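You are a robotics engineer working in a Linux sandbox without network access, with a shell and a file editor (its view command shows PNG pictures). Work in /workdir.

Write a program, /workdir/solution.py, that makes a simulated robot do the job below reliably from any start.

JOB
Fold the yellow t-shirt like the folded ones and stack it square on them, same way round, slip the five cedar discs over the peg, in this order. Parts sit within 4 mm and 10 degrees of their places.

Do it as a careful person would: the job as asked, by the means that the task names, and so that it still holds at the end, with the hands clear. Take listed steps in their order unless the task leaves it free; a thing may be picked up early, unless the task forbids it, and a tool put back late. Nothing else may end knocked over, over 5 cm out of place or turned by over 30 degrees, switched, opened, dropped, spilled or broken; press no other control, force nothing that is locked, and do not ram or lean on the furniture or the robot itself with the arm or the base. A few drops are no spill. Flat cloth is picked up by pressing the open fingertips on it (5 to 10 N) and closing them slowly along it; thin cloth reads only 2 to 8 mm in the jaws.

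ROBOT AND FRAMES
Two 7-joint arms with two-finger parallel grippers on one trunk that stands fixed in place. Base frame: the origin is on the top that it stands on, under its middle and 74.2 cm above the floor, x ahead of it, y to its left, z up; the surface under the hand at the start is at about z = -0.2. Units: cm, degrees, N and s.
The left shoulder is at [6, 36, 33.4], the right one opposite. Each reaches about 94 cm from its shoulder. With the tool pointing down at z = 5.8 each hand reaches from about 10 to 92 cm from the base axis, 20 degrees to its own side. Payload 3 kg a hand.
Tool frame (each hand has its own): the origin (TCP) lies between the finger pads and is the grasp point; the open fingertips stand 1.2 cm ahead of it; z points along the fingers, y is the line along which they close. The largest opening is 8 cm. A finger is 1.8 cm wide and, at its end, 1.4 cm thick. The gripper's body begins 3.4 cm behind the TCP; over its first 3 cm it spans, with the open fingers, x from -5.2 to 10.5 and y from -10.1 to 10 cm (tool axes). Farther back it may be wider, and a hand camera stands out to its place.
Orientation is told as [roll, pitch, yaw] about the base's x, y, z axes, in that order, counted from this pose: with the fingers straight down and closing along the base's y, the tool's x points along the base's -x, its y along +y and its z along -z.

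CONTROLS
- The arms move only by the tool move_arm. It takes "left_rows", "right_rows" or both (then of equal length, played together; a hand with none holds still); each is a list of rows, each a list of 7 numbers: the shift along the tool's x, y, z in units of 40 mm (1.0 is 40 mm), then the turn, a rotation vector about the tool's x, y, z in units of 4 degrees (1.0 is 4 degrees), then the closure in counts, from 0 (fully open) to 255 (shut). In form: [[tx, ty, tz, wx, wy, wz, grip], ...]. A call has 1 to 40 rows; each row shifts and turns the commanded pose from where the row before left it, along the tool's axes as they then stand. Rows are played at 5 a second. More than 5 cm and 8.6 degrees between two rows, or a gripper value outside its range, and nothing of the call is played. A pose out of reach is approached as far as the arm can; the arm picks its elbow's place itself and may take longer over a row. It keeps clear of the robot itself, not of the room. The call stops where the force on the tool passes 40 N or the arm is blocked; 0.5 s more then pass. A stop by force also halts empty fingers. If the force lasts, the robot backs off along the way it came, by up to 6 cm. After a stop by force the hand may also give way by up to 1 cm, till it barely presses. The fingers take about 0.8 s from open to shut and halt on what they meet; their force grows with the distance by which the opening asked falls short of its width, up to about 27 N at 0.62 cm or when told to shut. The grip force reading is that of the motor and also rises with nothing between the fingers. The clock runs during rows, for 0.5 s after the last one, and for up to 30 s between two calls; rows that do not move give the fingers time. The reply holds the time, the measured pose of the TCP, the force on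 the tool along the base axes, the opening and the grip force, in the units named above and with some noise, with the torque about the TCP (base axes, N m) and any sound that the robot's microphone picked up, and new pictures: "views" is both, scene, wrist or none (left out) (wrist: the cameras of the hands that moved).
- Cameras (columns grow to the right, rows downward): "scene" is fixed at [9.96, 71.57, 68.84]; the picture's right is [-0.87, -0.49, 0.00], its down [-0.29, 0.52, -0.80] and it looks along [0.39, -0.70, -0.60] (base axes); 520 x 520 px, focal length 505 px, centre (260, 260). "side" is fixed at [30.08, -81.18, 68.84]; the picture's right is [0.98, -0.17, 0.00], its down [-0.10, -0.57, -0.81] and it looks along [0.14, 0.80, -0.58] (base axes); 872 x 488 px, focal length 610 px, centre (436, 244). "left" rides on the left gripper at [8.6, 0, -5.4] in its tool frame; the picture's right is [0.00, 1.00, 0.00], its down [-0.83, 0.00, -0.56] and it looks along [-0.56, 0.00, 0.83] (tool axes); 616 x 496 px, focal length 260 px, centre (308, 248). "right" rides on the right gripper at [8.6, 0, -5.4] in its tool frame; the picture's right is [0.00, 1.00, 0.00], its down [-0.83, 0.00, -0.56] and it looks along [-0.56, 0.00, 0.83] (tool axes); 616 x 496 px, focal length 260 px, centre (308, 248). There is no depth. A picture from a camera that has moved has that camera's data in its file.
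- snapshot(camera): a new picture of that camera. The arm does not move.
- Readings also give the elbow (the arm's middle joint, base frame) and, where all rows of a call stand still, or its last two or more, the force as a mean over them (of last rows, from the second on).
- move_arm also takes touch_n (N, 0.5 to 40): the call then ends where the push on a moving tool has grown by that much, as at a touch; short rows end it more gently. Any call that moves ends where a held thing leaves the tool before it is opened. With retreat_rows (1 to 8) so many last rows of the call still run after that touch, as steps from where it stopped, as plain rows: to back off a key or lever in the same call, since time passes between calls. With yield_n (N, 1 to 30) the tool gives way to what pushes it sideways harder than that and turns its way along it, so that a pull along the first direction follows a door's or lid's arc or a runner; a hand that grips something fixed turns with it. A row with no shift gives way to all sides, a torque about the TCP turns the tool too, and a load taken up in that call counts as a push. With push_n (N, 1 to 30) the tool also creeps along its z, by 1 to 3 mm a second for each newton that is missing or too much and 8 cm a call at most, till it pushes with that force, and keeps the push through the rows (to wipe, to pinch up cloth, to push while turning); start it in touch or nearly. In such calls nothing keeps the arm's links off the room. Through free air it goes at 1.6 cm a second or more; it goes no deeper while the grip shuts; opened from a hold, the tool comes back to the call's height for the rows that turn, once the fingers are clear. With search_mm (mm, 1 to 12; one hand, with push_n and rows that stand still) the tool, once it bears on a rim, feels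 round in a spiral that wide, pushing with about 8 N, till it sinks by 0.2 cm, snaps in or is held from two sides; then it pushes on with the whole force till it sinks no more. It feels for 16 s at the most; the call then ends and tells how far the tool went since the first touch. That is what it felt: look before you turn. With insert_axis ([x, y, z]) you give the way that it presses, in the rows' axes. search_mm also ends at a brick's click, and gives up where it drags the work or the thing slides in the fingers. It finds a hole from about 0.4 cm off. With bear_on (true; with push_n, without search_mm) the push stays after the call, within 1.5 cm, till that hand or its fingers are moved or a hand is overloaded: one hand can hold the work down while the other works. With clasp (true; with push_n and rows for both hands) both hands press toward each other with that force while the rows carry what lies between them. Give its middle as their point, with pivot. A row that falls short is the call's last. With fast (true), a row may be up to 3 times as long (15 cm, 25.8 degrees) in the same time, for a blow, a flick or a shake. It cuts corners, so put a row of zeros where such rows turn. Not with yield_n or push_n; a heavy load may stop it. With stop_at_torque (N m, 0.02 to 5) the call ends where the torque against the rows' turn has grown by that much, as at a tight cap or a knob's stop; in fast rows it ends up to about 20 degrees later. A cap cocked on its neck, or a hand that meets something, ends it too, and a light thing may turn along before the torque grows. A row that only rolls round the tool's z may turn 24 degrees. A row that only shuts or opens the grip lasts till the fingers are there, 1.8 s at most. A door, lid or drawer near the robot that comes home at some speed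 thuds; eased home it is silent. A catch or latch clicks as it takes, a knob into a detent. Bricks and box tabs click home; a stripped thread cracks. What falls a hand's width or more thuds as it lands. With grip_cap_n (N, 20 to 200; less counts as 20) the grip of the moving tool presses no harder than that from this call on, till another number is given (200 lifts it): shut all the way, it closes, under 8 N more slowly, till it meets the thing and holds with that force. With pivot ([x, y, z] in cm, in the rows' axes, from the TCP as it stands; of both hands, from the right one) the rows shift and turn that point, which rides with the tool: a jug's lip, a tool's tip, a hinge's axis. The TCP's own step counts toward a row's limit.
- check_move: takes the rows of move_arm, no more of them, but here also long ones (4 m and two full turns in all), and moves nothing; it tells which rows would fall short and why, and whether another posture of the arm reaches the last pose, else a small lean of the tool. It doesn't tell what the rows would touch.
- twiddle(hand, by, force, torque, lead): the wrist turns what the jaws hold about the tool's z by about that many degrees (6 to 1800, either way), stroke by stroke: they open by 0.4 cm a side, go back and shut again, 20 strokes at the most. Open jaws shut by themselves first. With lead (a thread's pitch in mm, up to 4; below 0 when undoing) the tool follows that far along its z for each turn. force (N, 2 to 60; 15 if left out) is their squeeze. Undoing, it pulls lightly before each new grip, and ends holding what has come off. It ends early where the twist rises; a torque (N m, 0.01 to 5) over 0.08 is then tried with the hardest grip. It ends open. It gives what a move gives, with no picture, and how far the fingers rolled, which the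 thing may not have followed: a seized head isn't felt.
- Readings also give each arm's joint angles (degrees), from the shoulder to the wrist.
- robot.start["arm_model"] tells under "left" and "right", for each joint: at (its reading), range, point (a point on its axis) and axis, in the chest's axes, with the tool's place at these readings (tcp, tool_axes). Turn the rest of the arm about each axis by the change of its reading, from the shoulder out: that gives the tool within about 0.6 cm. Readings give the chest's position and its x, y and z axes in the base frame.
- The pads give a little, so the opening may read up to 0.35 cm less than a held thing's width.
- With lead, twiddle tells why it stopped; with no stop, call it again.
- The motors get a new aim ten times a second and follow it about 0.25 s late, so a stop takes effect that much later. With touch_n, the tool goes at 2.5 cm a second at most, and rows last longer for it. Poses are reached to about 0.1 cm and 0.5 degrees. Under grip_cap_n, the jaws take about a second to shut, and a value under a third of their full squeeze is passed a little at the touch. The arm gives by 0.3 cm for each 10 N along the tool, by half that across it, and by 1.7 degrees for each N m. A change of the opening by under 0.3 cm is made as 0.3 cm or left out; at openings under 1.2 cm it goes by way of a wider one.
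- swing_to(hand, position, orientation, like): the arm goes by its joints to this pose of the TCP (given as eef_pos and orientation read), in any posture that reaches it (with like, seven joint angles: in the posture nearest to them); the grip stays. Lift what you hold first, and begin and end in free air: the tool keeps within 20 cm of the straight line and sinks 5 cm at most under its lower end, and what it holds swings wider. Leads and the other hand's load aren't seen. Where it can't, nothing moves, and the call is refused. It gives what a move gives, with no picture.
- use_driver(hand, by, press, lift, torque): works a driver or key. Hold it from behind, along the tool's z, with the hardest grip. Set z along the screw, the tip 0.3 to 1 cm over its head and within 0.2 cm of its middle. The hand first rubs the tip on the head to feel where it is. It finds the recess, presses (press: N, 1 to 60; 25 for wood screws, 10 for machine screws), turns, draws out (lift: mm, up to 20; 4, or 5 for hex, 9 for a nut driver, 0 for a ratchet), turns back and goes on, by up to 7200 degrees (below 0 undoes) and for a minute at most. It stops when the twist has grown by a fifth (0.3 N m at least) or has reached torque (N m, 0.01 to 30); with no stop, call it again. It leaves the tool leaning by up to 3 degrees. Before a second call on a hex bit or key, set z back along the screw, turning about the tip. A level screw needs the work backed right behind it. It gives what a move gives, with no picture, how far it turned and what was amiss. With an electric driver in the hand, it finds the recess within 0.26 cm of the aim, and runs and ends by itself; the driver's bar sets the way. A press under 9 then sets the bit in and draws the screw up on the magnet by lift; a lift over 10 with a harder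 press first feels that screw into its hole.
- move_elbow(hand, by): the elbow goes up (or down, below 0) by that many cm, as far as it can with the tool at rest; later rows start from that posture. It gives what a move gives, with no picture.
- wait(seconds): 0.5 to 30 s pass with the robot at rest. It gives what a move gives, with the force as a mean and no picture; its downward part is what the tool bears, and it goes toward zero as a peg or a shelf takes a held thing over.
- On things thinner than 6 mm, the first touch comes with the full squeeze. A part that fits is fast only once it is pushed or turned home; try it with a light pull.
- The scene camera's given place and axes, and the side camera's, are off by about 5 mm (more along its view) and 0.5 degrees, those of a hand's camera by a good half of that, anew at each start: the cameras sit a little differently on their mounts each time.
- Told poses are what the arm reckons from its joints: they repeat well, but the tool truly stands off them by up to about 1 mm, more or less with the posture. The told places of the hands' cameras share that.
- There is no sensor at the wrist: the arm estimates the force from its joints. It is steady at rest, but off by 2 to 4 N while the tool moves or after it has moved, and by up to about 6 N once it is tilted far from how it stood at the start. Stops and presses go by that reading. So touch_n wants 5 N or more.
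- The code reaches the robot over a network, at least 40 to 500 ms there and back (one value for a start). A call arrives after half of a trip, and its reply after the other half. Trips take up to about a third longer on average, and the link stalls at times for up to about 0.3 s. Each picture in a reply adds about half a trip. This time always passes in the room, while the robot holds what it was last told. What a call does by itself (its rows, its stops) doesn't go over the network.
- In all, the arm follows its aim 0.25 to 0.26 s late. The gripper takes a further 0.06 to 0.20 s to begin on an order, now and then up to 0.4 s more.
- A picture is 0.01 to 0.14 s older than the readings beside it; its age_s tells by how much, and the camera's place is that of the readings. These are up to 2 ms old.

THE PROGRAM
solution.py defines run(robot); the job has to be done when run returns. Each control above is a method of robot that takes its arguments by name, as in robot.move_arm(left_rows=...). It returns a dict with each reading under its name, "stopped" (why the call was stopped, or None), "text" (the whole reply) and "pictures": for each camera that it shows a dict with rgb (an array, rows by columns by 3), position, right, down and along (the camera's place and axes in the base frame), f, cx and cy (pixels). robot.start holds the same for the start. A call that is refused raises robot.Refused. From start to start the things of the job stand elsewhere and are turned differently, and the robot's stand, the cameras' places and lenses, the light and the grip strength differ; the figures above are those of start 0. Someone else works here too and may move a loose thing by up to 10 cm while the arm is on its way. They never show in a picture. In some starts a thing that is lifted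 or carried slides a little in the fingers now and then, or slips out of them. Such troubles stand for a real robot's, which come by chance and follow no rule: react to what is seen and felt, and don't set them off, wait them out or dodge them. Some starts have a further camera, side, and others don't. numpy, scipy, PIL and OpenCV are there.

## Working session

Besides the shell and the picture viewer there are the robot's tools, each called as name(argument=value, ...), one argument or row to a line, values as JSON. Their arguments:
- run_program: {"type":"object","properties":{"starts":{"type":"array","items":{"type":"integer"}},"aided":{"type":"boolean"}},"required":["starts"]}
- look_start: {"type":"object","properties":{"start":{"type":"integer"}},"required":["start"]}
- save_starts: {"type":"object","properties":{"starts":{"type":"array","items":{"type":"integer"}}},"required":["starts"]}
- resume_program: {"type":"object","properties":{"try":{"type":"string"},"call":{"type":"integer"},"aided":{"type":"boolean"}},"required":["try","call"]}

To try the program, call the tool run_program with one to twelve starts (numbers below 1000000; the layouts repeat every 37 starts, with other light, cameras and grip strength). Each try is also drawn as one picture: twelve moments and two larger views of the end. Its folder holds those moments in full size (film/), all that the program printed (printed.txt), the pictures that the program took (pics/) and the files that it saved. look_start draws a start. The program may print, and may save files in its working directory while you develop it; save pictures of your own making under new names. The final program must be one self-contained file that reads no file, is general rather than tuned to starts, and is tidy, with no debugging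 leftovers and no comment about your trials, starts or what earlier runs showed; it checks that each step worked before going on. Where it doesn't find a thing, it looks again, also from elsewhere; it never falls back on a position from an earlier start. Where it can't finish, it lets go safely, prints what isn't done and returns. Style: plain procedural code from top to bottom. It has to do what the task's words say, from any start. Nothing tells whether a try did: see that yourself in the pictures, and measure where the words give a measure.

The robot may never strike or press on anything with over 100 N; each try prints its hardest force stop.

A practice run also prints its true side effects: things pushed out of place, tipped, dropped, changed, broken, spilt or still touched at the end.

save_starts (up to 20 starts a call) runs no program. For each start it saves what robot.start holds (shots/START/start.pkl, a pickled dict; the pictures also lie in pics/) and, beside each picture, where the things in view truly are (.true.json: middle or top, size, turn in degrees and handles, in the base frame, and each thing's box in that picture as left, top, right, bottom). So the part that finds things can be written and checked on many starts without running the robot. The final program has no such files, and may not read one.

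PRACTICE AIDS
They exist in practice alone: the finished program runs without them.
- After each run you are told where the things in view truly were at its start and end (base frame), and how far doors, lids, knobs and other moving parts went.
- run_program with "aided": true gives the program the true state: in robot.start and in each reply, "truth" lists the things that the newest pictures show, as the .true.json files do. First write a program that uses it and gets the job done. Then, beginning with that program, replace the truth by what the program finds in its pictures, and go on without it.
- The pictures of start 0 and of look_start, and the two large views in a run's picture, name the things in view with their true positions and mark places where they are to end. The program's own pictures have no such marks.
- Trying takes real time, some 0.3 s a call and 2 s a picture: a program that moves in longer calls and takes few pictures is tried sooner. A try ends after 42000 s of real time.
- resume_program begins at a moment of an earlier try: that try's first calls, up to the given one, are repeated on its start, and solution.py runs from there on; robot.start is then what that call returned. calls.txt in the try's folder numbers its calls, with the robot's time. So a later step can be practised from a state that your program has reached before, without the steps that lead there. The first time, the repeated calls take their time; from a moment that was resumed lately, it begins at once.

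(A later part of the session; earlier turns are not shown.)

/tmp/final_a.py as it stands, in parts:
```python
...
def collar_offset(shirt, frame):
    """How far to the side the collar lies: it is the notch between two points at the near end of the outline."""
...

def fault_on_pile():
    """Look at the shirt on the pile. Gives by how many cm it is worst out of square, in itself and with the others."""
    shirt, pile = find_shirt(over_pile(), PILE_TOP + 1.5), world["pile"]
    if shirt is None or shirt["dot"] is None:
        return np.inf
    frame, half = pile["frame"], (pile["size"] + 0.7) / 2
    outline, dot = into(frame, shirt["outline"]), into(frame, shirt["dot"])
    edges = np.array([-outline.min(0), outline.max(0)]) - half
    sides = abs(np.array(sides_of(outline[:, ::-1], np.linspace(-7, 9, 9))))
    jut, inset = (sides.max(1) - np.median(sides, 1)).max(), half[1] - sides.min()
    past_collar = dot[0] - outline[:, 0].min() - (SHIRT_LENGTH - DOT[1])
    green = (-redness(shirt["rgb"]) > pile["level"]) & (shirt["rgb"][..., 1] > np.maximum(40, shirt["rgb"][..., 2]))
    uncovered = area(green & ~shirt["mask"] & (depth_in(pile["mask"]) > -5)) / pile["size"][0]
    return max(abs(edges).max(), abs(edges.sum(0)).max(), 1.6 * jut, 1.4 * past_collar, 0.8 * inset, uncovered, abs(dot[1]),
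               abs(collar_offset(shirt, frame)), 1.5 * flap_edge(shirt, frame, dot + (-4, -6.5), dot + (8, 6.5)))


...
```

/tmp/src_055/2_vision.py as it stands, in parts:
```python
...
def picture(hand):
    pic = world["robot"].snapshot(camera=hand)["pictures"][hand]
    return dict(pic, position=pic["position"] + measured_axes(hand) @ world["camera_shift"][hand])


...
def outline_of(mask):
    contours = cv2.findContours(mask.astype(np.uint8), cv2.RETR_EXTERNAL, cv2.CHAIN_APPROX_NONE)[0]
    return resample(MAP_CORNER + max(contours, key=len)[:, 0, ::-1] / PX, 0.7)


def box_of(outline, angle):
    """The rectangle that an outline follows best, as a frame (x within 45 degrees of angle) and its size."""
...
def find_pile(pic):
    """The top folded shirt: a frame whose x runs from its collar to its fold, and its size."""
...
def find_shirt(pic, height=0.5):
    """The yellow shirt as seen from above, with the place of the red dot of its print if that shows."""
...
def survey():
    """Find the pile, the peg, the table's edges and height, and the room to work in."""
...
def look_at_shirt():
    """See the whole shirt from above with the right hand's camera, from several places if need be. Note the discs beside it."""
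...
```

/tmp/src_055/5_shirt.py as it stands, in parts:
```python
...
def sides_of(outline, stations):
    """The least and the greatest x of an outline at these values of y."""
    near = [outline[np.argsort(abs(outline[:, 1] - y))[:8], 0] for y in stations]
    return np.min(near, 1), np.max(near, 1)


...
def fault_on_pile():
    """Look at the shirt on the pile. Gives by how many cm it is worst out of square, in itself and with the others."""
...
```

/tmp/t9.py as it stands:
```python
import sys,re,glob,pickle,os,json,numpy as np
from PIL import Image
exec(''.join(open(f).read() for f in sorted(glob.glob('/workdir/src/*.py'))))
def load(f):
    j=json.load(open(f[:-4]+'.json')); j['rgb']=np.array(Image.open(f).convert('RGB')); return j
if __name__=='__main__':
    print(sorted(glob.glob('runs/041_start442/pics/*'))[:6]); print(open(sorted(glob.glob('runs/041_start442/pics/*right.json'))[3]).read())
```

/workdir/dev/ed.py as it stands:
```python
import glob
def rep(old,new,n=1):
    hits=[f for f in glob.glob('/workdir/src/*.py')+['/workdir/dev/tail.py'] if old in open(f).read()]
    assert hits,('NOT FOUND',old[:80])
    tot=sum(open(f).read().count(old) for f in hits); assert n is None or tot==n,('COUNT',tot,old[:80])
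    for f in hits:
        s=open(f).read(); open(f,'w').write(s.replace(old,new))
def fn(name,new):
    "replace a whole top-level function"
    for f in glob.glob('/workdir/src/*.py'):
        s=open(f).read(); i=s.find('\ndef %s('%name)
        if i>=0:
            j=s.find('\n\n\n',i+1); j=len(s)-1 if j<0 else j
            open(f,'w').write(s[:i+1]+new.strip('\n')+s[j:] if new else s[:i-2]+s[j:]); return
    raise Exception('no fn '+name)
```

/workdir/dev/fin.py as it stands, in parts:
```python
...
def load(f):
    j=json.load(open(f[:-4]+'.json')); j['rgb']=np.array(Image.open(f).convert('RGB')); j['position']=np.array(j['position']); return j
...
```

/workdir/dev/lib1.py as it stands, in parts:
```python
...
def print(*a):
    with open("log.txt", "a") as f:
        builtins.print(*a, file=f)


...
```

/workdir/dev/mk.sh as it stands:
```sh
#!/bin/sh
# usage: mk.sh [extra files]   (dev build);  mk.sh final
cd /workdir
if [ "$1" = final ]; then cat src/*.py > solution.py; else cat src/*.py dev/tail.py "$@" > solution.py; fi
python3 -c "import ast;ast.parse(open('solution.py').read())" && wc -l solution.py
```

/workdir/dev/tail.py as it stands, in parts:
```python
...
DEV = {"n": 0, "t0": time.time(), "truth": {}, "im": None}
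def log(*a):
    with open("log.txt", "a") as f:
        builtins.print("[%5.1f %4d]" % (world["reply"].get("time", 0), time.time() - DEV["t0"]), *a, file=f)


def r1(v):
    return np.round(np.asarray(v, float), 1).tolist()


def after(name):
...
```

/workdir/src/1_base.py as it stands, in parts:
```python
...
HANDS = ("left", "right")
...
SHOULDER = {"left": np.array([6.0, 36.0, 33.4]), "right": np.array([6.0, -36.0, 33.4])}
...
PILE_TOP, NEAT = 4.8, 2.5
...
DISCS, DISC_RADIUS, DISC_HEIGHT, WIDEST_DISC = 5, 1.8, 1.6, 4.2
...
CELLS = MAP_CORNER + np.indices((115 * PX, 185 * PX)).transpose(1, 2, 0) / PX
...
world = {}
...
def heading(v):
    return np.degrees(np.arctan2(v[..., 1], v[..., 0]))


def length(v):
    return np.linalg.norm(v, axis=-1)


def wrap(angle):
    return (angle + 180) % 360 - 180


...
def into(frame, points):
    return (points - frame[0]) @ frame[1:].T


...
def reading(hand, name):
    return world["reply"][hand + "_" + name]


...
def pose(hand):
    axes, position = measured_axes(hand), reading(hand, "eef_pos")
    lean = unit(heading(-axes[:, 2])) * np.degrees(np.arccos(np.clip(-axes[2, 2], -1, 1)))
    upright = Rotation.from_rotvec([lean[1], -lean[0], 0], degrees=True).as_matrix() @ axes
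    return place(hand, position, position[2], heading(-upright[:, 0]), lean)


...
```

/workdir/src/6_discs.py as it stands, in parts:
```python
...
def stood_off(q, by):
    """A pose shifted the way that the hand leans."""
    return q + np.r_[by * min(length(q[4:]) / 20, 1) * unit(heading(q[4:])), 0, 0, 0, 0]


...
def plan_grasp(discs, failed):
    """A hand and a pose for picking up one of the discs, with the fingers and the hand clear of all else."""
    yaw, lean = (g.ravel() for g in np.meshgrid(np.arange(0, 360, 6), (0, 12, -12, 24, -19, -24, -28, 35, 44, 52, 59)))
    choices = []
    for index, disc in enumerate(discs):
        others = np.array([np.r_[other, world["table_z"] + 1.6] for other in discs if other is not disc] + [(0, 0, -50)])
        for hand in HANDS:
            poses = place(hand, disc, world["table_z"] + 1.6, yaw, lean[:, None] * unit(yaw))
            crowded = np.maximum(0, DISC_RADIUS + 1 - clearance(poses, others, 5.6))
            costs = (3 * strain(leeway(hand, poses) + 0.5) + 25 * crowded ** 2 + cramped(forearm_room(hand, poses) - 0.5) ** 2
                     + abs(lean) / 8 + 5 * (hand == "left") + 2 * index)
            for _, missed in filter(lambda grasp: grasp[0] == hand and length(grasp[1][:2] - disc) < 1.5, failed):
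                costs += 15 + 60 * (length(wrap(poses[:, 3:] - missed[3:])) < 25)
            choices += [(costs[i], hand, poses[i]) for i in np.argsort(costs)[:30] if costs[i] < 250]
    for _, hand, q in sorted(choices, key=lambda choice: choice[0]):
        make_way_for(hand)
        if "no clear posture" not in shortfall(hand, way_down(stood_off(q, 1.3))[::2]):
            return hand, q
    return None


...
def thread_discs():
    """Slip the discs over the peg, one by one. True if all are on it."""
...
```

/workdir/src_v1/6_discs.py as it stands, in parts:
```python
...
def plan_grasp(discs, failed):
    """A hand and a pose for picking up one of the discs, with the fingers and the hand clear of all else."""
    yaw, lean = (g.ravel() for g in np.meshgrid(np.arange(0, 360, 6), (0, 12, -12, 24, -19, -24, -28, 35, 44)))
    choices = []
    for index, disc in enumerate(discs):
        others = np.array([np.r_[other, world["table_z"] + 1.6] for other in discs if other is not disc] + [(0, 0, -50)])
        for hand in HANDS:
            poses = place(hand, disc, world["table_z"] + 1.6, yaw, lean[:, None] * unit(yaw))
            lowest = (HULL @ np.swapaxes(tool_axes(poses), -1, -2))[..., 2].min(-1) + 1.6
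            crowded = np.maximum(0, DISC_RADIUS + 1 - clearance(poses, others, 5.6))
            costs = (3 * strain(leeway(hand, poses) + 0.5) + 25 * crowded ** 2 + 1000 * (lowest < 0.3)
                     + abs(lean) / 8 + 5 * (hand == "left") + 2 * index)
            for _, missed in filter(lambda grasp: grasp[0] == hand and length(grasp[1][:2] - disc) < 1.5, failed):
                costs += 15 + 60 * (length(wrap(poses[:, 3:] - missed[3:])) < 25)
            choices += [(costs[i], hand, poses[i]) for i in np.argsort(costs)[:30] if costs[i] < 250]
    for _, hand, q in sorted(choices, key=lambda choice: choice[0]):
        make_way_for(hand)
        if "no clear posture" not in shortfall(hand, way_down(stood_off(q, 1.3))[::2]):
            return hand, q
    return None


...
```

```bash
cd /workdir && for s in 498 544; do grep -B2 -A1 -iE "remark|swung" runs/059_start$s/log.txt | grep -iE -B2 -A1 "40|force" | cut -c1-230 | head -12; done; grep -A4 "168.0, 27.4" runs/059_start544/log.txt | cut -c1-250; cat > dev/r19.py <<'E'


after("close_on_disc")(lambda out, hand: (picture(hand), picture("scene"), log("   close_on_disc", out, reading(hand, "finger_gap"), r1(pose(hand)))))
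_come, _plan, _slip = come_over_disc, plan_grasp, slip_over_peg
DEV["spoil"] = 2


def come_over_disc(hand, q):
    q, flat = _come(hand, q)
    if q is not None and length(q[4:]) > 20 and DEV["spoil"]:
        DEV["spoil"] -= 1
        q = stood_off(q, 0.75)
    return q, flat


def plan_grasp(discs, failed):
    d = min(discs, key=lambda d: min(length(d - SHOULDER[h][:2]) for h in HANDS))
    return _plan([d] + [o for o in discs if o is not d], failed + [(h, np.r_[o, 0, 0, 90, 90]) for o in discs if o is not d for h in HANDS] * 20)


def slip_over_peg(spot):
    raise StopIteration


def run(robot):
    world.update(robot=robot, reply=robot.start, gap=dict.fromkeys(HANDS, 8), table_z=0.0, obstacles={}, lay_costs={},
                 camera_shift={hand: np.zeros(3) for hand in HANDS}, moves_left=60, missed=0, creases=0, tried=[], last_tip=np.inf)
    survey()
    shirt = look_at_shirt()
    world["free"] = np.minimum(world["free"], -shirt["depth"])
    try:
        thread_discs()
    except StopIteration:
        log("GOT IT")
E
dev/mk.sh dev/r19.py
```

```text
[157.4  128]    closed [3.46]
[158.9  130]    touch True z 10.78 [18.2, 11.48] [0.4, 0.4, 2.3] 3.46
[164.8  140]    remark: ['the right tool went since the first touch: [0.05, -0.07, -4.66]', 'stopped in row 8 (right hand): it sank and bears again, or is held from two sides'] [8.0, 3.46] [[-97, -39, -2, 151, -2, 68, 1], [86, 22,
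[164.8  140]    closed [3.46]
--
[173.0  148] plan_grasp ('right', [17.1, -3.6, 0.9, 258.0, -0.0, -0.0], 2.5) 1 right hand would fall short: row 1, 2 (row 1: the arm would meet the robot's body; short by 0.8 cm and 5.0 degrees; another posture of the arm reaches 
[181.8  154]    discs [[13.3, 1.8], [17.0, -3.9], [9.8, 7.4]] err [0.3, 0.2, 0.2]
[193.1  161]    remark: ['stopped in row 14 (right hand): the force on the tool passed its limit at 40 N (the readings are from after the stop)'] [8.0, 5.17] []
[193.1  161]    touch True z 1.97 [16.96, -3.91] [-0.3, -0.2, 2.4] 5.17
[  9.4    8]    find_peg [26.44, 16.53, 9.6]
[  9.4    8] look o01 area 312 whole (0.21, 9.3)
[ 23.2   16]    remark: ['stopped in row 16 (right hand): the force on the tool passed its limit at 40 N (the readings are from after the stop)'] [7.99, 2.99] []
[ 23.2   16]    touch True z 0.58 [31.0, -9.91] [-0.8, 0.3, 0.8] 2.99
[ 36.5   24]    touch True z 0.57 [39.06, -11.0] [-0.2, -0.4, 0.3] 2.97
[ 40.5   29]    swung l [-8, 0, 8, 0, -1, 0, 1]  
[ 48.4   33] survey True z -0.63 [44.5, 13.2] -9.5 [21.9, 18.4] work [35.3, -28.5] -9.5 {'centre': [44.5, 13.1, 3.2], 'yaw': 82.0} [-0.7, 8.9]
--
[396.6  342]    find_peg [26.44, 16.83, 8.97]
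[396.6  345]    swung r [-10, 0, 10, 0, 0, 0, 0]  
[403.2  346]    find_peg [26.25, 16.88, 8.97]
--
[409.6  351] plan_grasp ('right', [15.5, 28.0, 1.0, 168.0, 27.4, -5.8], -0.3) 1 right hand would fall short: row 2 (row 2: the arm would meet the robot's body; short by 0.8 cm and 0.0 degrees; no clear posture reaches the last pose from here; it does
[417.1  356]    discs [] err []
[417.1  356]    discs [[15.0, 28.1]] err [0.7]
[417.1  360]    fetch_disc False [7.99, 7.96]
[426.7  364]    discs [] err []
1974 solution.py
```

run_program(
  starts=[550],
  aided=true,
)

```text
start 550: the program ran to its end; ended at 511 s after 628 calls; force stops 1, the hardest at 40 N; side effects: none; picture: runs/060_start550/film.png
truly, at the start (base frame, cm): yellow t-shirt middle [40.0, -60.7, 3.0], its own corners (two of the hem, then the upper outer ends) [[37.2, -62.5, 0.8], [39.8, -62.6, 0.1], [47.5, -68.0, 0.1], [35.4, -51.4, 0.1]], the middle of its top edge [44.0, -58.2, 0.1], 22% lying open; cedar disc middle [10.7, -24.1, 1.3], turned -82.0 degrees; cedar disc middle [14.1, -12.5, 1.6], turned 179.0 degrees; cedar disc middle [12.9, -7.4, 1.6], turned 88.0 degrees; cedar disc middle [10.0, -0.1, 1.4], turned 32.0 degrees; cedar disc middle [11.8, 7.4, 1.6], turned -178.0 degrees; folded green t-shirt middle [40.7, -3.6, 3.9], turned 89.0 degrees; folded blue t-shirt middle [40.8, -2.7, 1.8], turned 86.0 degrees; washing board middle [36.6, -2.9, 4.8], turned 88.0 degrees; orange towel middle [48.6, 23.5, 2.5], its own corners [[49.3, 31.5, 0.5], [38.7, 22.0, 1.4], [57.4, 18.1, 0.3], [45.5, 29.7, 5.3]], 24% lying open
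truly, at the end (base frame, cm): yellow t-shirt middle [40.0, -60.7, 3.0], its own corners (two of the hem, then the upper outer ends) [[37.2, -62.5, 0.8], [39.8, -62.6, 0.1], [47.5, -68.0, 0.1], [35.4, -51.4, 0.1]], the middle of its top edge [44.0, -58.2, 0.1], 22% lying open; cedar disc middle [8.9, -26.4, 0.8], turned -89.0 degrees; cedar disc middle [14.1, -12.5, 1.6], turned 179.0 degrees; cedar disc middle [12.9, -7.4, 1.6], turned 88.0 degrees; cedar disc middle [9.9, -0.1, 1.4], turned 32.0 degrees; cedar disc middle [11.8, 7.4, 1.6], turned -178.0 degrees
```

```bash
cd /workdir && awk '/plan_grasp/{p=1} p' runs/060_start550/log.txt | grep -v "find_peg\|discs \[\[.*\], \[" | cut -c13-200 | head -50
```

```text
 plan_grasp ('left', [10.6, -24.0, 1.6, -144.0, 22.7, 16.5], 0.1) 1 left hand would fall short: row 1, 2 (row 1: the arm would meet the robot's body; short by 74.9 cm and 96.0 degrees; ano
    touch True z 2.26 [11.66, -23.35] [-0.6, -0.9, 0.2] 5.21
    lower 1.18 5.2 [11.6, -23.3, 2.4, -144.0, 22.3, 16.3]  
    close_on_disc False 0.0 [11.6, -23.3, 2.4, -144.0, 22.3, 16.3]
    fetch_disc False [5.18, 7.99]
 plan_grasp ('right', [9.1, -24.9, 1.6, 90.0, 0.0, 59.0], -1.3) 2 right hand would fall short: row 1, 2 (row 1: the arm would meet the robot's body; short by 53.9 cm and 131.0 degrees; ano
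    REFUSED [9.1, -3.3, 17.1] [-0.0, 59.0, 90.0] it found no way there; nothing moved
    REFUSED [9.1, -3.3, 17.1] [-0.0, 59.0, 90.0] it found no way there; nothing moved
    swung r [-6, 0, 6, 0, -1, 0, 1]  
    remark: ["right hand short: row 4 (row 4: the arm would meet the robot's body; short by 1.0 cm and 0.0 degrees)"] [5.18, 7.99] [[-97, -39, -2, 150, -2, 69, 1], [84, 15, 2, 129, -4, 95,
    fetch_disc False [5.18, 7.99]
 plan_grasp ('left', [9.1, -25.0, 1.6, 42.0, 43.8, 39.5], -1.5) 21 left hand would fall short: row 1, 2 (row 1: the arm would meet the robot's body; short by 63.2 cm and 59.0 degrees; anot
    fetch_disc False [7.99, 7.99]
 plan_grasp ('right', [9.1, -24.9, 1.6, 72.0, 16.1, 49.5], -1.9) 17 right hand would fall short: row 1, 2 (row 1: the arm would meet the robot's body; short by 49.9 cm and 130.0 degrees; a
    touch True z 2.07 [9.47, -23.86] [0.3, -1.0, -1.3] 5.18
    lower 0.99 5.2 [9.5, -23.9, 2.2, 72.3, 16.1, 49.6] 8 right hand would fall short: row 3 (row 3: the arm would meet the robot's body; short by 0.6 cm and 0.0 degrees; no clear posture r
    remark: ['stopped in row 3 (right hand): the force on the tool passed its limit at 40 N (the readings are from after the stop)'] [7.99, 0.0] [[-98, -39, -2, 151, -1, 69, 2], [70, 18, 2
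    close_on_disc False 0.0 [9.6, -23.6, 2.3, 72.3, 16.1, 49.5]
    fetch_disc False [7.99, 5.18]
 plan_grasp ('right', [9.1, -25.8, 1.6, 48.0, 39.5, 43.8], -2.1) 8 right hand would fall short: row 1, 2 (row 1: the arm would meet the robot's body; short by 48.7 cm and 108.0 degrees; an
    remark: ["right hand short: row 1 (row 1: the arm would meet the robot's body; short by 0.5 cm and 0.0 degrees)"] [7.99, 5.18] [[-97, -39, -2, 151, -2, 69, 2], [52, 20, 5, 162, 8, 57, 
    remark: ["right hand short: row 1 (row 1: the arm would meet the robot's body; short by 0.9 cm and 0.0 degrees)"] [7.99, 5.18] [[-97, -39, -2, 151, -2, 69, 2], [52, 20, 5, 162, 8, 57, 
    touch False z 3.65 [10.82, -24.14] [1.6, -1.4, -4.0] 5.18
    lower 2.45 5.2 [10.8, -24.1, 3.7, 47.8, 39.6, 43.6] 10 right hand would fall short: row 2, 3 (row 2: the arm would meet the robot's body; short by 0.5 cm and 0.0 degrees; another postu
    fetch_disc False [7.99, 5.78]
 plan_grasp ('right', [8.9, -25.9, 1.6, 90.0, 0.0, 59.0], -2.3) 32 right hand would fall short: row 1, 2 (row 1: the arm would meet the robot's body; short by 53.1 cm and 131.0 degrees; an
    REFUSED [8.9, -4.3, 17.1] [-0.0, 59.0, 90.0] it found no way there; nothing moved
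    REFUSED [8.9, -4.3, 17.1] [-0.0, 59.0, 90.0] it found no way there; nothing moved
    remark: ["right hand short: row 4 (row 4: the arm would meet the robot's body; short by 1.3 cm and 0.0 degrees)"] [7.99, 7.99] [[-97, -39, -2, 151, -2, 69, 2], [82, 13, 4, 131, -4, 94,
    remark: ["right hand short: row 1 (row 1: the arm would meet the robot's body; short by 1.3 cm and 0.0 degrees)"] [7.99, 7.99] [[-97, -39, -2, 151, -2, 69, 2], [82, 13, 4, 131, -4, 94,
    GO FAILED {'right': ([8.9, -4.3, 17.1, 90.0, 0.0, 59.0], [10.0, -4.9, 17.6, 89.9, 0.5, 58.8], -3.3, [7.7, -20.8, 62.2])}
    SWING FAILED right [8.9, -4.3, 17.1, 90.0, 0.0, 59.0] -3.3 None
    fetch_disc False [7.99, 7.99]
 plan_grasp ('right', [9.0, -25.8, 1.6, 48.0, 39.5, 43.8], -2.1) 33 right hand would fall short: row 1, 2 (row 1: the arm would meet the robot's body; short by 48.9 cm and 110.0 degrees; a
    remark: ["right hand short: row 1 (row 1: the arm would meet the robot's body; short by 0.6 cm and 0.0 degrees)"] [7.99, 5.18] [[-97, -39, -2, 151, -2, 69, 2], [53, 20, 4, 162, 8, 57, 
    touch True z 2.91 [10.51, -24.43] [1.0, -1.9, -2.3] 5.18
    lower 1.72 5.2 [10.5, -24.4, 2.9, 47.9, 39.5, 43.9] 11 right hand would fall short: row 2, 3 (row 2: the arm would meet the robot's body; short by 0.3 cm and 0.0 degrees; another postu
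    close_on_disc False 0.0 [10.5, -24.4, 2.9, 47.9, 39.5, 43.9]
    fetch_disc False [7.99, 5.18]
 plan_grasp ('right', [9.0, -25.8, 1.6, 72.0, 18.2, 56.1], -2.6) 38 right hand would fall short: row 1, 2 (row 1: the arm would meet the robot's body; short by 53.3 cm and 132.0 degrees; a
    touch True z 2.85 [9.43, -24.81] [0.8, -0.6, -2.3] 5.18
    lower 1.77 5.2 [9.4, -24.8, 3.0, 72.0, 18.5, 55.7] 5 right hand would fall short: row 3 (row 3: the arm would meet the robot's body; short by 0.6 cm and 0.0 degrees; no clear posture r
    close_on_disc False 0.0 [9.4, -24.8, 3.0, 71.9, 18.5, 56.2]
    fetch_disc False [7.99, 5.18]
    swung r [7, 0, -6, 0, 0, 0, 0]  
 plan_grasp None 34 right hand would fall short: row 1, 2 (row 1: the arm would meet the robot's body; short by 38.2 cm and 83.0 degrees; no clear posture reaches the last pose from here; 
 plan_grasp None 34 right hand would fall short: row 1, 2 (row 1: the arm would meet the robot's body; short by 38.2 cm and 83.0 degrees; no clear posture reaches the last pose from here; 
 plan_grasp None 34 right hand would fall short: row 1, 2 (row 1: the arm would meet the robot's body; short by 38.2 cm and 83.0 degrees; no clear posture reaches the last pose from here; 
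 plan_grasp None 34 right hand would fall short: row 1, 2 (row 1: the arm would meet the robot's body; short by 38.4 cm and 83.0 degrees; no clear posture reaches the last pose from here; 
 plan_grasp None 34 right hand would fall short: row 1, 2 (row 1: the arm would meet the robot's body; short by 38.3 cm and 83.0 degrees; no clear posture reaches the last pose from here; 
```

```bash
cd /workdir && python3 - <<'E'
exec(open('dev/ed.py').read())
rep("(0, 12, -12, 24, -19, -24, -28, 35, 44, 52, 59)","(0, 12, -12, 24, -19, -24, -28, 35, 44)")
E
cat > /tmp/t22.py <<'E'
import sys; sys.path.insert(0,'/tmp')
import t9
from t9 import *
for d in sorted(glob.glob('runs/05[0235]_start*')):
    ps=[load(f) for f in sorted(glob.glob(d+'/pics/*_left.png'))]
    for p in ps: p['position']=np.array(p['position'])
    z0=ps[3]['position']; ps=[p for p in ps[3:] if length(p['position']-z0)<3]
    world.update(table_z=z0[2]-44,on_table=np.full(CELLS.shape[:2],9.),free=np.full(CELLS.shape[:2],-9.))
    pile=world['pile']=find_pile(ps[0])
    if pile is None: continue
    fr=pile['frame']
    def turns(o):
        o=into(fr,o); xs=np.linspace(-7,9,9); lo,hi=sides_of(o[:,::-1],xs)
        ys=np.linspace(-6,6,7); far=sides_of(o,ys)[1]
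        return np.degrees(np.polyfit(xs,(lo+hi)/2,1)[0]),-np.degrees(np.polyfit(ys,far,1)[0]),(hi-lo).max(),(hi-lo).min()
    pic=ps[-1]; t9.over_pile=lambda:pic; s=find_shirt(pic,PILE_TOP+1.5)
    b,size=box_of(s['outline'],heading(fr[1]))
    print(d[5:8],d[-3:],'fault %.1f'%fault_on_pile(),'mid %5.1f fold %5.1f w %.1f %.1f'%turns(s['outline']),'box %5.1f'%wrap(heading(b[1])-heading(fr[1])),size.round(1),' pile mid %5.1f fold %5.1f w %.1f %.1f'%turns(outline_of(pile['mask'])))
E
python3 /tmp/t22.py
```

```text
050 480 fault 1.6 mid   0.4 fold  -1.3 w 18.7 16.2 box  -1.0 [22.4 18.7]  pile mid   2.6 fold   1.5 w 18.5 17.0
050 481 fault 2.0 mid  -1.6 fold  -0.4 w 17.0 15.4 box  -0.5 [22.8 17. ]  pile mid   0.9 fold  -0.7 w 18.1 16.7
050 482 fault 2.0 mid   0.4 fold   1.1 w 19.1 16.3 box   3.0 [22.6 19.2]  pile mid  -0.3 fold  -1.3 w 18.6 17.4
050 483 fault 1.9 mid  -0.6 fold   0.2 w 18.6 15.7 box   0.5 [23.4 18.8]  pile mid   1.8 fold   0.8 w 18.5 16.9
050 484 fault 1.6 mid   0.9 fold  -0.4 w 18.3 16.3 box   1.5 [22.8 18.3]  pile mid   1.9 fold   0.3 w 18.5 16.9
050 485 fault 2.0 mid  -3.2 fold  -3.3 w 18.5 15.1 box  -1.5 [22.1 18.5]  pile mid   1.3 fold   0.3 w 18.3 16.9
050 486 fault 1.6 mid  -2.6 fold   1.3 w 17.5 16.0 box  -0.5 [22.4 17.7]  pile mid   1.6 fold   0.6 w 18.4 16.8
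050 487 fault 1.7 mid   1.2 fold   0.7 w 19.3 15.5 box   4.0 [22.4 19.4]  pile mid   2.1 fold   1.5 w 18.3 16.7
050 488 fault 2.1 mid  -4.4 fold  -2.8 w 16.8 16.2 box  -4.5 [22.7 16.9]  pile mid   0.2 fold  -0.1 w 18.2 16.8
050 489 fault 1.8 mid  -0.1 fold   0.5 w 18.4 16.3 box   0.0 [22.7 18.4]  pile mid  -0.2 fold  -0.8 w 18.4 17.1
050 490 fault 1.2 mid  -0.9 fold   1.8 w 18.3 16.6 box  -1.5 [22.8 18.3]  pile mid   1.0 fold  -0.4 w 18.3 16.9
050 491 fault 2.2 mid  -1.0 fold   1.2 w 18.8 15.4 box   3.5 [22.3 18.9]  pile mid  -1.6 fold  -2.5 w 18.2 16.8
052 492 fault 2.1 mid  -3.1 fold  -0.3 w 19.1 16.9 box  -2.0 [22.9 19.1]  pile mid   0.6 fold  -0.5 w 18.4 17.1
052 493 fault 1.9 mid  -3.3 fold  -0.3 w 20.1 16.5 box  -1.0 [23.2 20.2]  pile mid   1.0 fold  -0.1 w 18.4 16.9
052 495 fault 1.4 mid   0.6 fold  -1.6 w 19.6 16.0 box   4.0 [23.2 19.7]  pile mid   0.6 fold  -0.9 w 18.4 17.1
052 496 fault 1.9 mid  -3.9 fold  -5.6 w 19.4 17.0 box  -4.5 [22.4 19.5]  pile mid   1.0 fold  -0.1 w 18.0 16.6
052 498 fault 1.6 mid   4.2 fold   6.5 w 20.6 17.0 box  10.0 [22.1 21.1]  pile mid   1.0 fold  -0.5 w 18.4 16.9
052 505 fault inf mid -62.6 fold   0.0 w 23.6 4.0 box  11.0 [15.1 28.4]  pile mid   0.4 fold  -0.4 w 18.4 16.8
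052 507 fault 1.6 mid  -1.7 fold   2.5 w 19.0 16.2 box   2.0 [22.3 19.1]  pile mid   0.6 fold  -0.9 w 18.2 16.6
052 509 fault 1.8 mid  -2.9 fold  -0.7 w 19.8 15.2 box   0.0 [21.9 19.8]  pile mid   1.0 fold   0.4 w 18.2 16.6
052 510 fault 1.6 mid   0.9 fold  -0.6 w 18.9 16.0 box   1.5 [22.7 19. ]  pile mid  -0.6 fold  -1.3 w 18.5 17.0
052 519 fault 1.4 mid   2.4 fold   2.8 w 20.1 16.1 box   1.0 [23.1 20.2]  pile mid   1.2 fold  -0.5 w 18.5 17.1
052 522 fault 2.0 mid  -2.2 fold   1.5 w 18.9 14.9 box  -4.0 [22.8 19.3]  pile mid   0.9 fold  -1.1 w 18.1 16.9
052 523 fault 2.0 mid   0.1 fold   5.4 w 18.0 15.4 box   3.5 [23. 18.]  pile mid   0.9 fold  -0.2 w 18.1 16.5
053 505 fault 1.9 mid   0.9 fold  -0.2 w 18.2 15.8 box  -2.0 [23.4 18.3]  pile mid  -1.7 fold  -1.9 w 18.5 17.0
053 509 fault 1.2 mid   4.5 fold  -1.2 w 19.3 16.3 box   1.0 [22.8 19.5]  pile mid   2.0 fold   1.1 w 18.1 16.7
053 524 fault 1.8 mid  -2.9 fold  -0.9 w 17.2 15.4 box  -4.5 [22.  17.2]  pile mid  -0.7 fold  -1.8 w 17.9 16.6
053 525 fault 1.3 mid   1.5 fold   0.5 w 18.6 15.4 box   1.5 [22.5 18.5]  pile mid   0.5 fold  -0.5 w 17.4 16.4
053 526 fault 1.5 mid  -0.7 fold  -1.7 w 18.8 15.2 box  -4.0 [22.8 18.8]  pile mid  -0.5 fold  -1.3 w 18.0 16.6
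053 532 fault 1.5 mid   3.0 fold   1.8 w 17.9 17.0 box   2.5 [23.3 18.1]  pile mid   2.2 fold   1.5 w 18.5 17.0
053 534 fault 1.4 mid  -0.1 fold  -1.0 w 19.2 16.0 box  -1.5 [22.4 19.2]  pile mid   1.6 fold   0.2 w 18.3 16.8
053 535 fault 1.8 mid  -0.5 fold  -3.8 w 20.2 15.9 box  -5.0 [23.3 20. ]  pile mid   2.0 fold   0.7 w 18.2 16.8
053 542 fault 1.9 mid  -0.7 fold  -3.5 w 19.7 15.3 box  -3.5 [22.9 19.7]  pile mid   1.1 fold  -0.0 w 18.4 16.8
053 544 fault 1.6 mid  -0.4 fold   2.7 w 17.9 15.6 box   2.0 [22.7 17.9]  pile mid   1.2 fold   0.2 w 18.3 16.8
053 546 fault 1.6 mid  -0.3 fold   2.5 w 19.8 16.6 box  -1.0 [23.  19.7]  pile mid   1.3 fold   0.3 w 18.6 17.0
053 579 fault 1.6 mid  -0.7 fold   2.2 w 18.4 14.9 box   1.0 [22.  18.6]  pile mid   1.1 fold  -0.5 w 17.8 16.4
055 550 fault 1.8 mid  -1.3 fold  -2.9 w 17.6 15.9 box  -0.5 [23.5 17.6]  pile mid   0.9 fold   0.3 w 18.5 17.2
055 551 fault 2.0 mid  -1.8 fold  -2.3 w 18.6 15.0 box  -1.5 [22.6 18.6]  pile mid  -0.6 fold  -0.9 w 18.4 16.6
055 552 fault 2.2 mid  -6.8 fold  -6.1 w 18.1 15.4 box  -9.5 [22.4 17.8]  pile mid   1.6 fold   1.1 w 18.6 17.1
055 553 fault 1.2 mid   2.4 fold   2.2 w 17.7 16.1 box   4.0 [22.7 17.8]  pile mid   1.4 fold  -0.2 w 18.1 16.6
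055 554 fault 1.5 mid  -0.0 fold   0.4 w 18.1 15.6 box   2.5 [23.1 18.2]  pile mid  -0.6 fold  -1.5 w 18.1 16.8
055 555 fault 1.9 mid   2.9 fold   1.3 w 18.5 15.5 box   0.0 [22.8 18.5]  pile mid   1.2 fold  -0.6 w 18.2 16.7
055 556 fault 1.3 mid  -1.6 fold  -0.1 w 18.6 17.0 box  -1.5 [22.4 18.6]  pile mid   1.4 fold   0.1 w 18.5 17.0
055 557 fault 2.0 mid  -1.0 fold   1.9 w 17.2 16.0 box   1.0 [22.1 17.5]  pile mid   1.2 fold   0.1 w 18.3 17.0
055 558 fault 1.8 mid   0.2 fold   1.8 w 17.9 15.8 box   1.5 [22.6 18. ]  pile mid   0.2 fold  -0.8 w 18.2 16.7
055 559 fault 2.3 mid   5.8 fold   2.2 w 16.7 16.1 box   5.5 [22.7 16.7]  pile mid   0.9 fold   0.1 w 18.3 16.9
055 560 fault 1.7 mid   0.5 fold   0.7 w 18.2 16.2 box   4.0 [22.9 18.6]  pile mid   0.2 fold  -0.5 w 18.6 17.3
055 561 fault 1.4 mid   1.1 fold  -2.0 w 19.5 16.6 box  -2.5 [23.2 19.5]  pile mid   1.5 fold   0.2 w 18.3 17.1
```

```bash
cd /workdir && python3 - <<'E'
exec(open('dev/ed.py').read())
rep('''def fault_on_pile():''','''def slant_of(outline):
    """By how many degrees the middle line of a folded shirt's outline is turned from x."""
    stations = np.linspace(-7, 9, 9)
    return np.degrees(np.polyfit(stations, np.mean(sides_of(outline[:, ::-1], stations), axis=0), 1)[0])


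def fault_on_pile():''')
rep('''    past_collar = dot[0]''','''    turned = abs(slant_of(outline) - slant_of(into(frame, outline_of(pile["mask"]))))
    past_collar = dot[0]''')
rep('''               abs(collar_offset(shirt, frame)), 1.5''','''               turned / 3.2, abs(collar_offset(shirt, frame)), 1.5''')
E
python3 dev/fin.py 055 | cut -c1-14 | tr '\n' ';'; dev/mk.sh final; python3 -m pyflakes solution.py 2>&1 | head; diff /tmp/final_a.py solution.py; awk '{ if (length($0)>m) m=length($0) } END {print m}' solution.py; cp solution.py /tmp/final_b.py
```

```text
550 fault 1.8 ;551 fault 2.0 ;552 fault 2.6 ;553 fault 1.2 ;554 fault 1.5 ;555 fault 1.9 ;556 fault 1.3 ;557 fault 2.0 ;558 fault 1.8 ;559 fault 2.3 ;560 fault 1.7 ;561 fault 1.4 ;1732 solution.py
python3.13: No module named pyflakes
22c22
<                  (-3, -10, -3.4), (0, 5, -3.4), (0, -5, -3.4), (-5.2, 0, -3.4)])
---
>                  (-3, -10, -3.4), (0, 5, -3.4), (0, -5, -3.4), (-5.2, 0, -4.6)])
38a39
> FOREARM = slice(11, 20)
296a298,302
> def pole_room(balls):
>     x, y, z, radius = np.moveaxis(balls, -1, 0)
>     return (np.hypot(x + POLE_LEAN * z, y) - radius - np.interp(z, (6, 14, 22), (6, 4.2, 2.8))).min(-1)
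> 
> 
308d313
<         x, y, z, radius = np.moveaxis(arms[-1], -1, 0)
311,312c316
<                   (np.hypot(x + POLE_LEAN * z, y) - radius - np.interp(z, (6, 14, 22), (6, 4.2, 2.8))).min(-1),
<                   gap_between(arms[-1][..., :8, :], arms[-1][..., 13:, :]) - 2.5,
---
>                   pole_room(arms[-1]), gap_between(arms[-1][..., :8, :], arms[-1][..., 13:, :]) - 2.5,
1436a1441,1446
> def slant_of(outline):
>     """By how many degrees the middle line of a folded shirt's outline is turned from x."""
>     stations = np.linspace(-7, 9, 9)
>     return np.degrees(np.polyfit(stations, np.mean(sides_of(outline[:, ::-1], stations), axis=0), 1)[0])
> 
> 
1446a1457
>     turned = abs(slant_of(outline) - slant_of(into(frame, outline_of(pile["mask"]))))
1451c1462
<                abs(collar_offset(shirt, frame)), 1.5 * flap_edge(shirt, frame, dot + (-4, -6.5), dot + (8, 6.5)))
---
>                turned / 3.2, abs(collar_offset(shirt, frame)), 1.5 * flap_edge(shirt, frame, dot + (-4, -6.5), dot + (8, 6.5)))
1551a1563,1571
> def forearm_room(hand, poses):
>     """By how many cm poses keep the wrist and the forearm clear of the pole, the peg, the pile and the table."""
>     balls = balls_of(hand, postures(hand, upright(hand, poses), poses[:, None]))[:, 0, FOREARM]
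>     stack = np.array([np.r_[world["peg"] - (0, 0, down), DISC_RADIUS] for down in (1, 4, 7)])
>     (depth, top), height = world["obstacles"]["pile"], balls[..., 2] - world["table_z"]
>     above = np.minimum(height - BOARD_TOP, np.maximum(-sample(depth, balls), height - top)) - balls[..., 3]
>     return np.min([pole_room(balls), gap_between(balls, stack), above.min(-1)], axis=0)
> 
> 
1560d1579
<             lowest = (HULL @ np.swapaxes(tool_axes(poses), -1, -2))[..., 2].min(-1) + 1.6
1562c1581
<             costs = (3 * strain(leeway(hand, poses) + 0.5) + 25 * crowded ** 2 + 1000 * (lowest < 0.3)
---
>             costs = (3 * strain(leeway(hand, poses) + 0.5) + 25 * crowded ** 2 + cramped(forearm_room(hand, poses) - 0.5) ** 2
1578c1597
< def come_over_disc(hand, q, top):
---
> def come_over_disc(hand, q):
1584c1603
<             for disc in sorted(find_discs(pic, top - 0.6 * on_rim, on_rim), key=lambda found: length(found - q[:2])):
---
>             for disc in sorted(find_discs(pic, DISC_HEIGHT - 0.6 * on_rim, on_rim), key=lambda found: length(found - q[:2])):
1625c1644
<     q = come_over_disc(hand, q, 2.2)[0]
---
>     q = come_over_disc(hand, q)[0]
1640c1659
<     q, flat = come_over_disc("right", np.r_[disc, world["table_z"] + TIP + 0.2, spot[3:]], DISC_HEIGHT)
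---
>     q, flat = come_over_disc("right", np.r_[disc, world["table_z"] + TIP + 0.2, spot[3:]])
137
```

```bash
cd /workdir && cmp solution.py /tmp/final_b.py && cat src/*.py | cmp - solution.py && ls runs | cut -c1-3 | uniq | tail -2
```

```text
059
060
```

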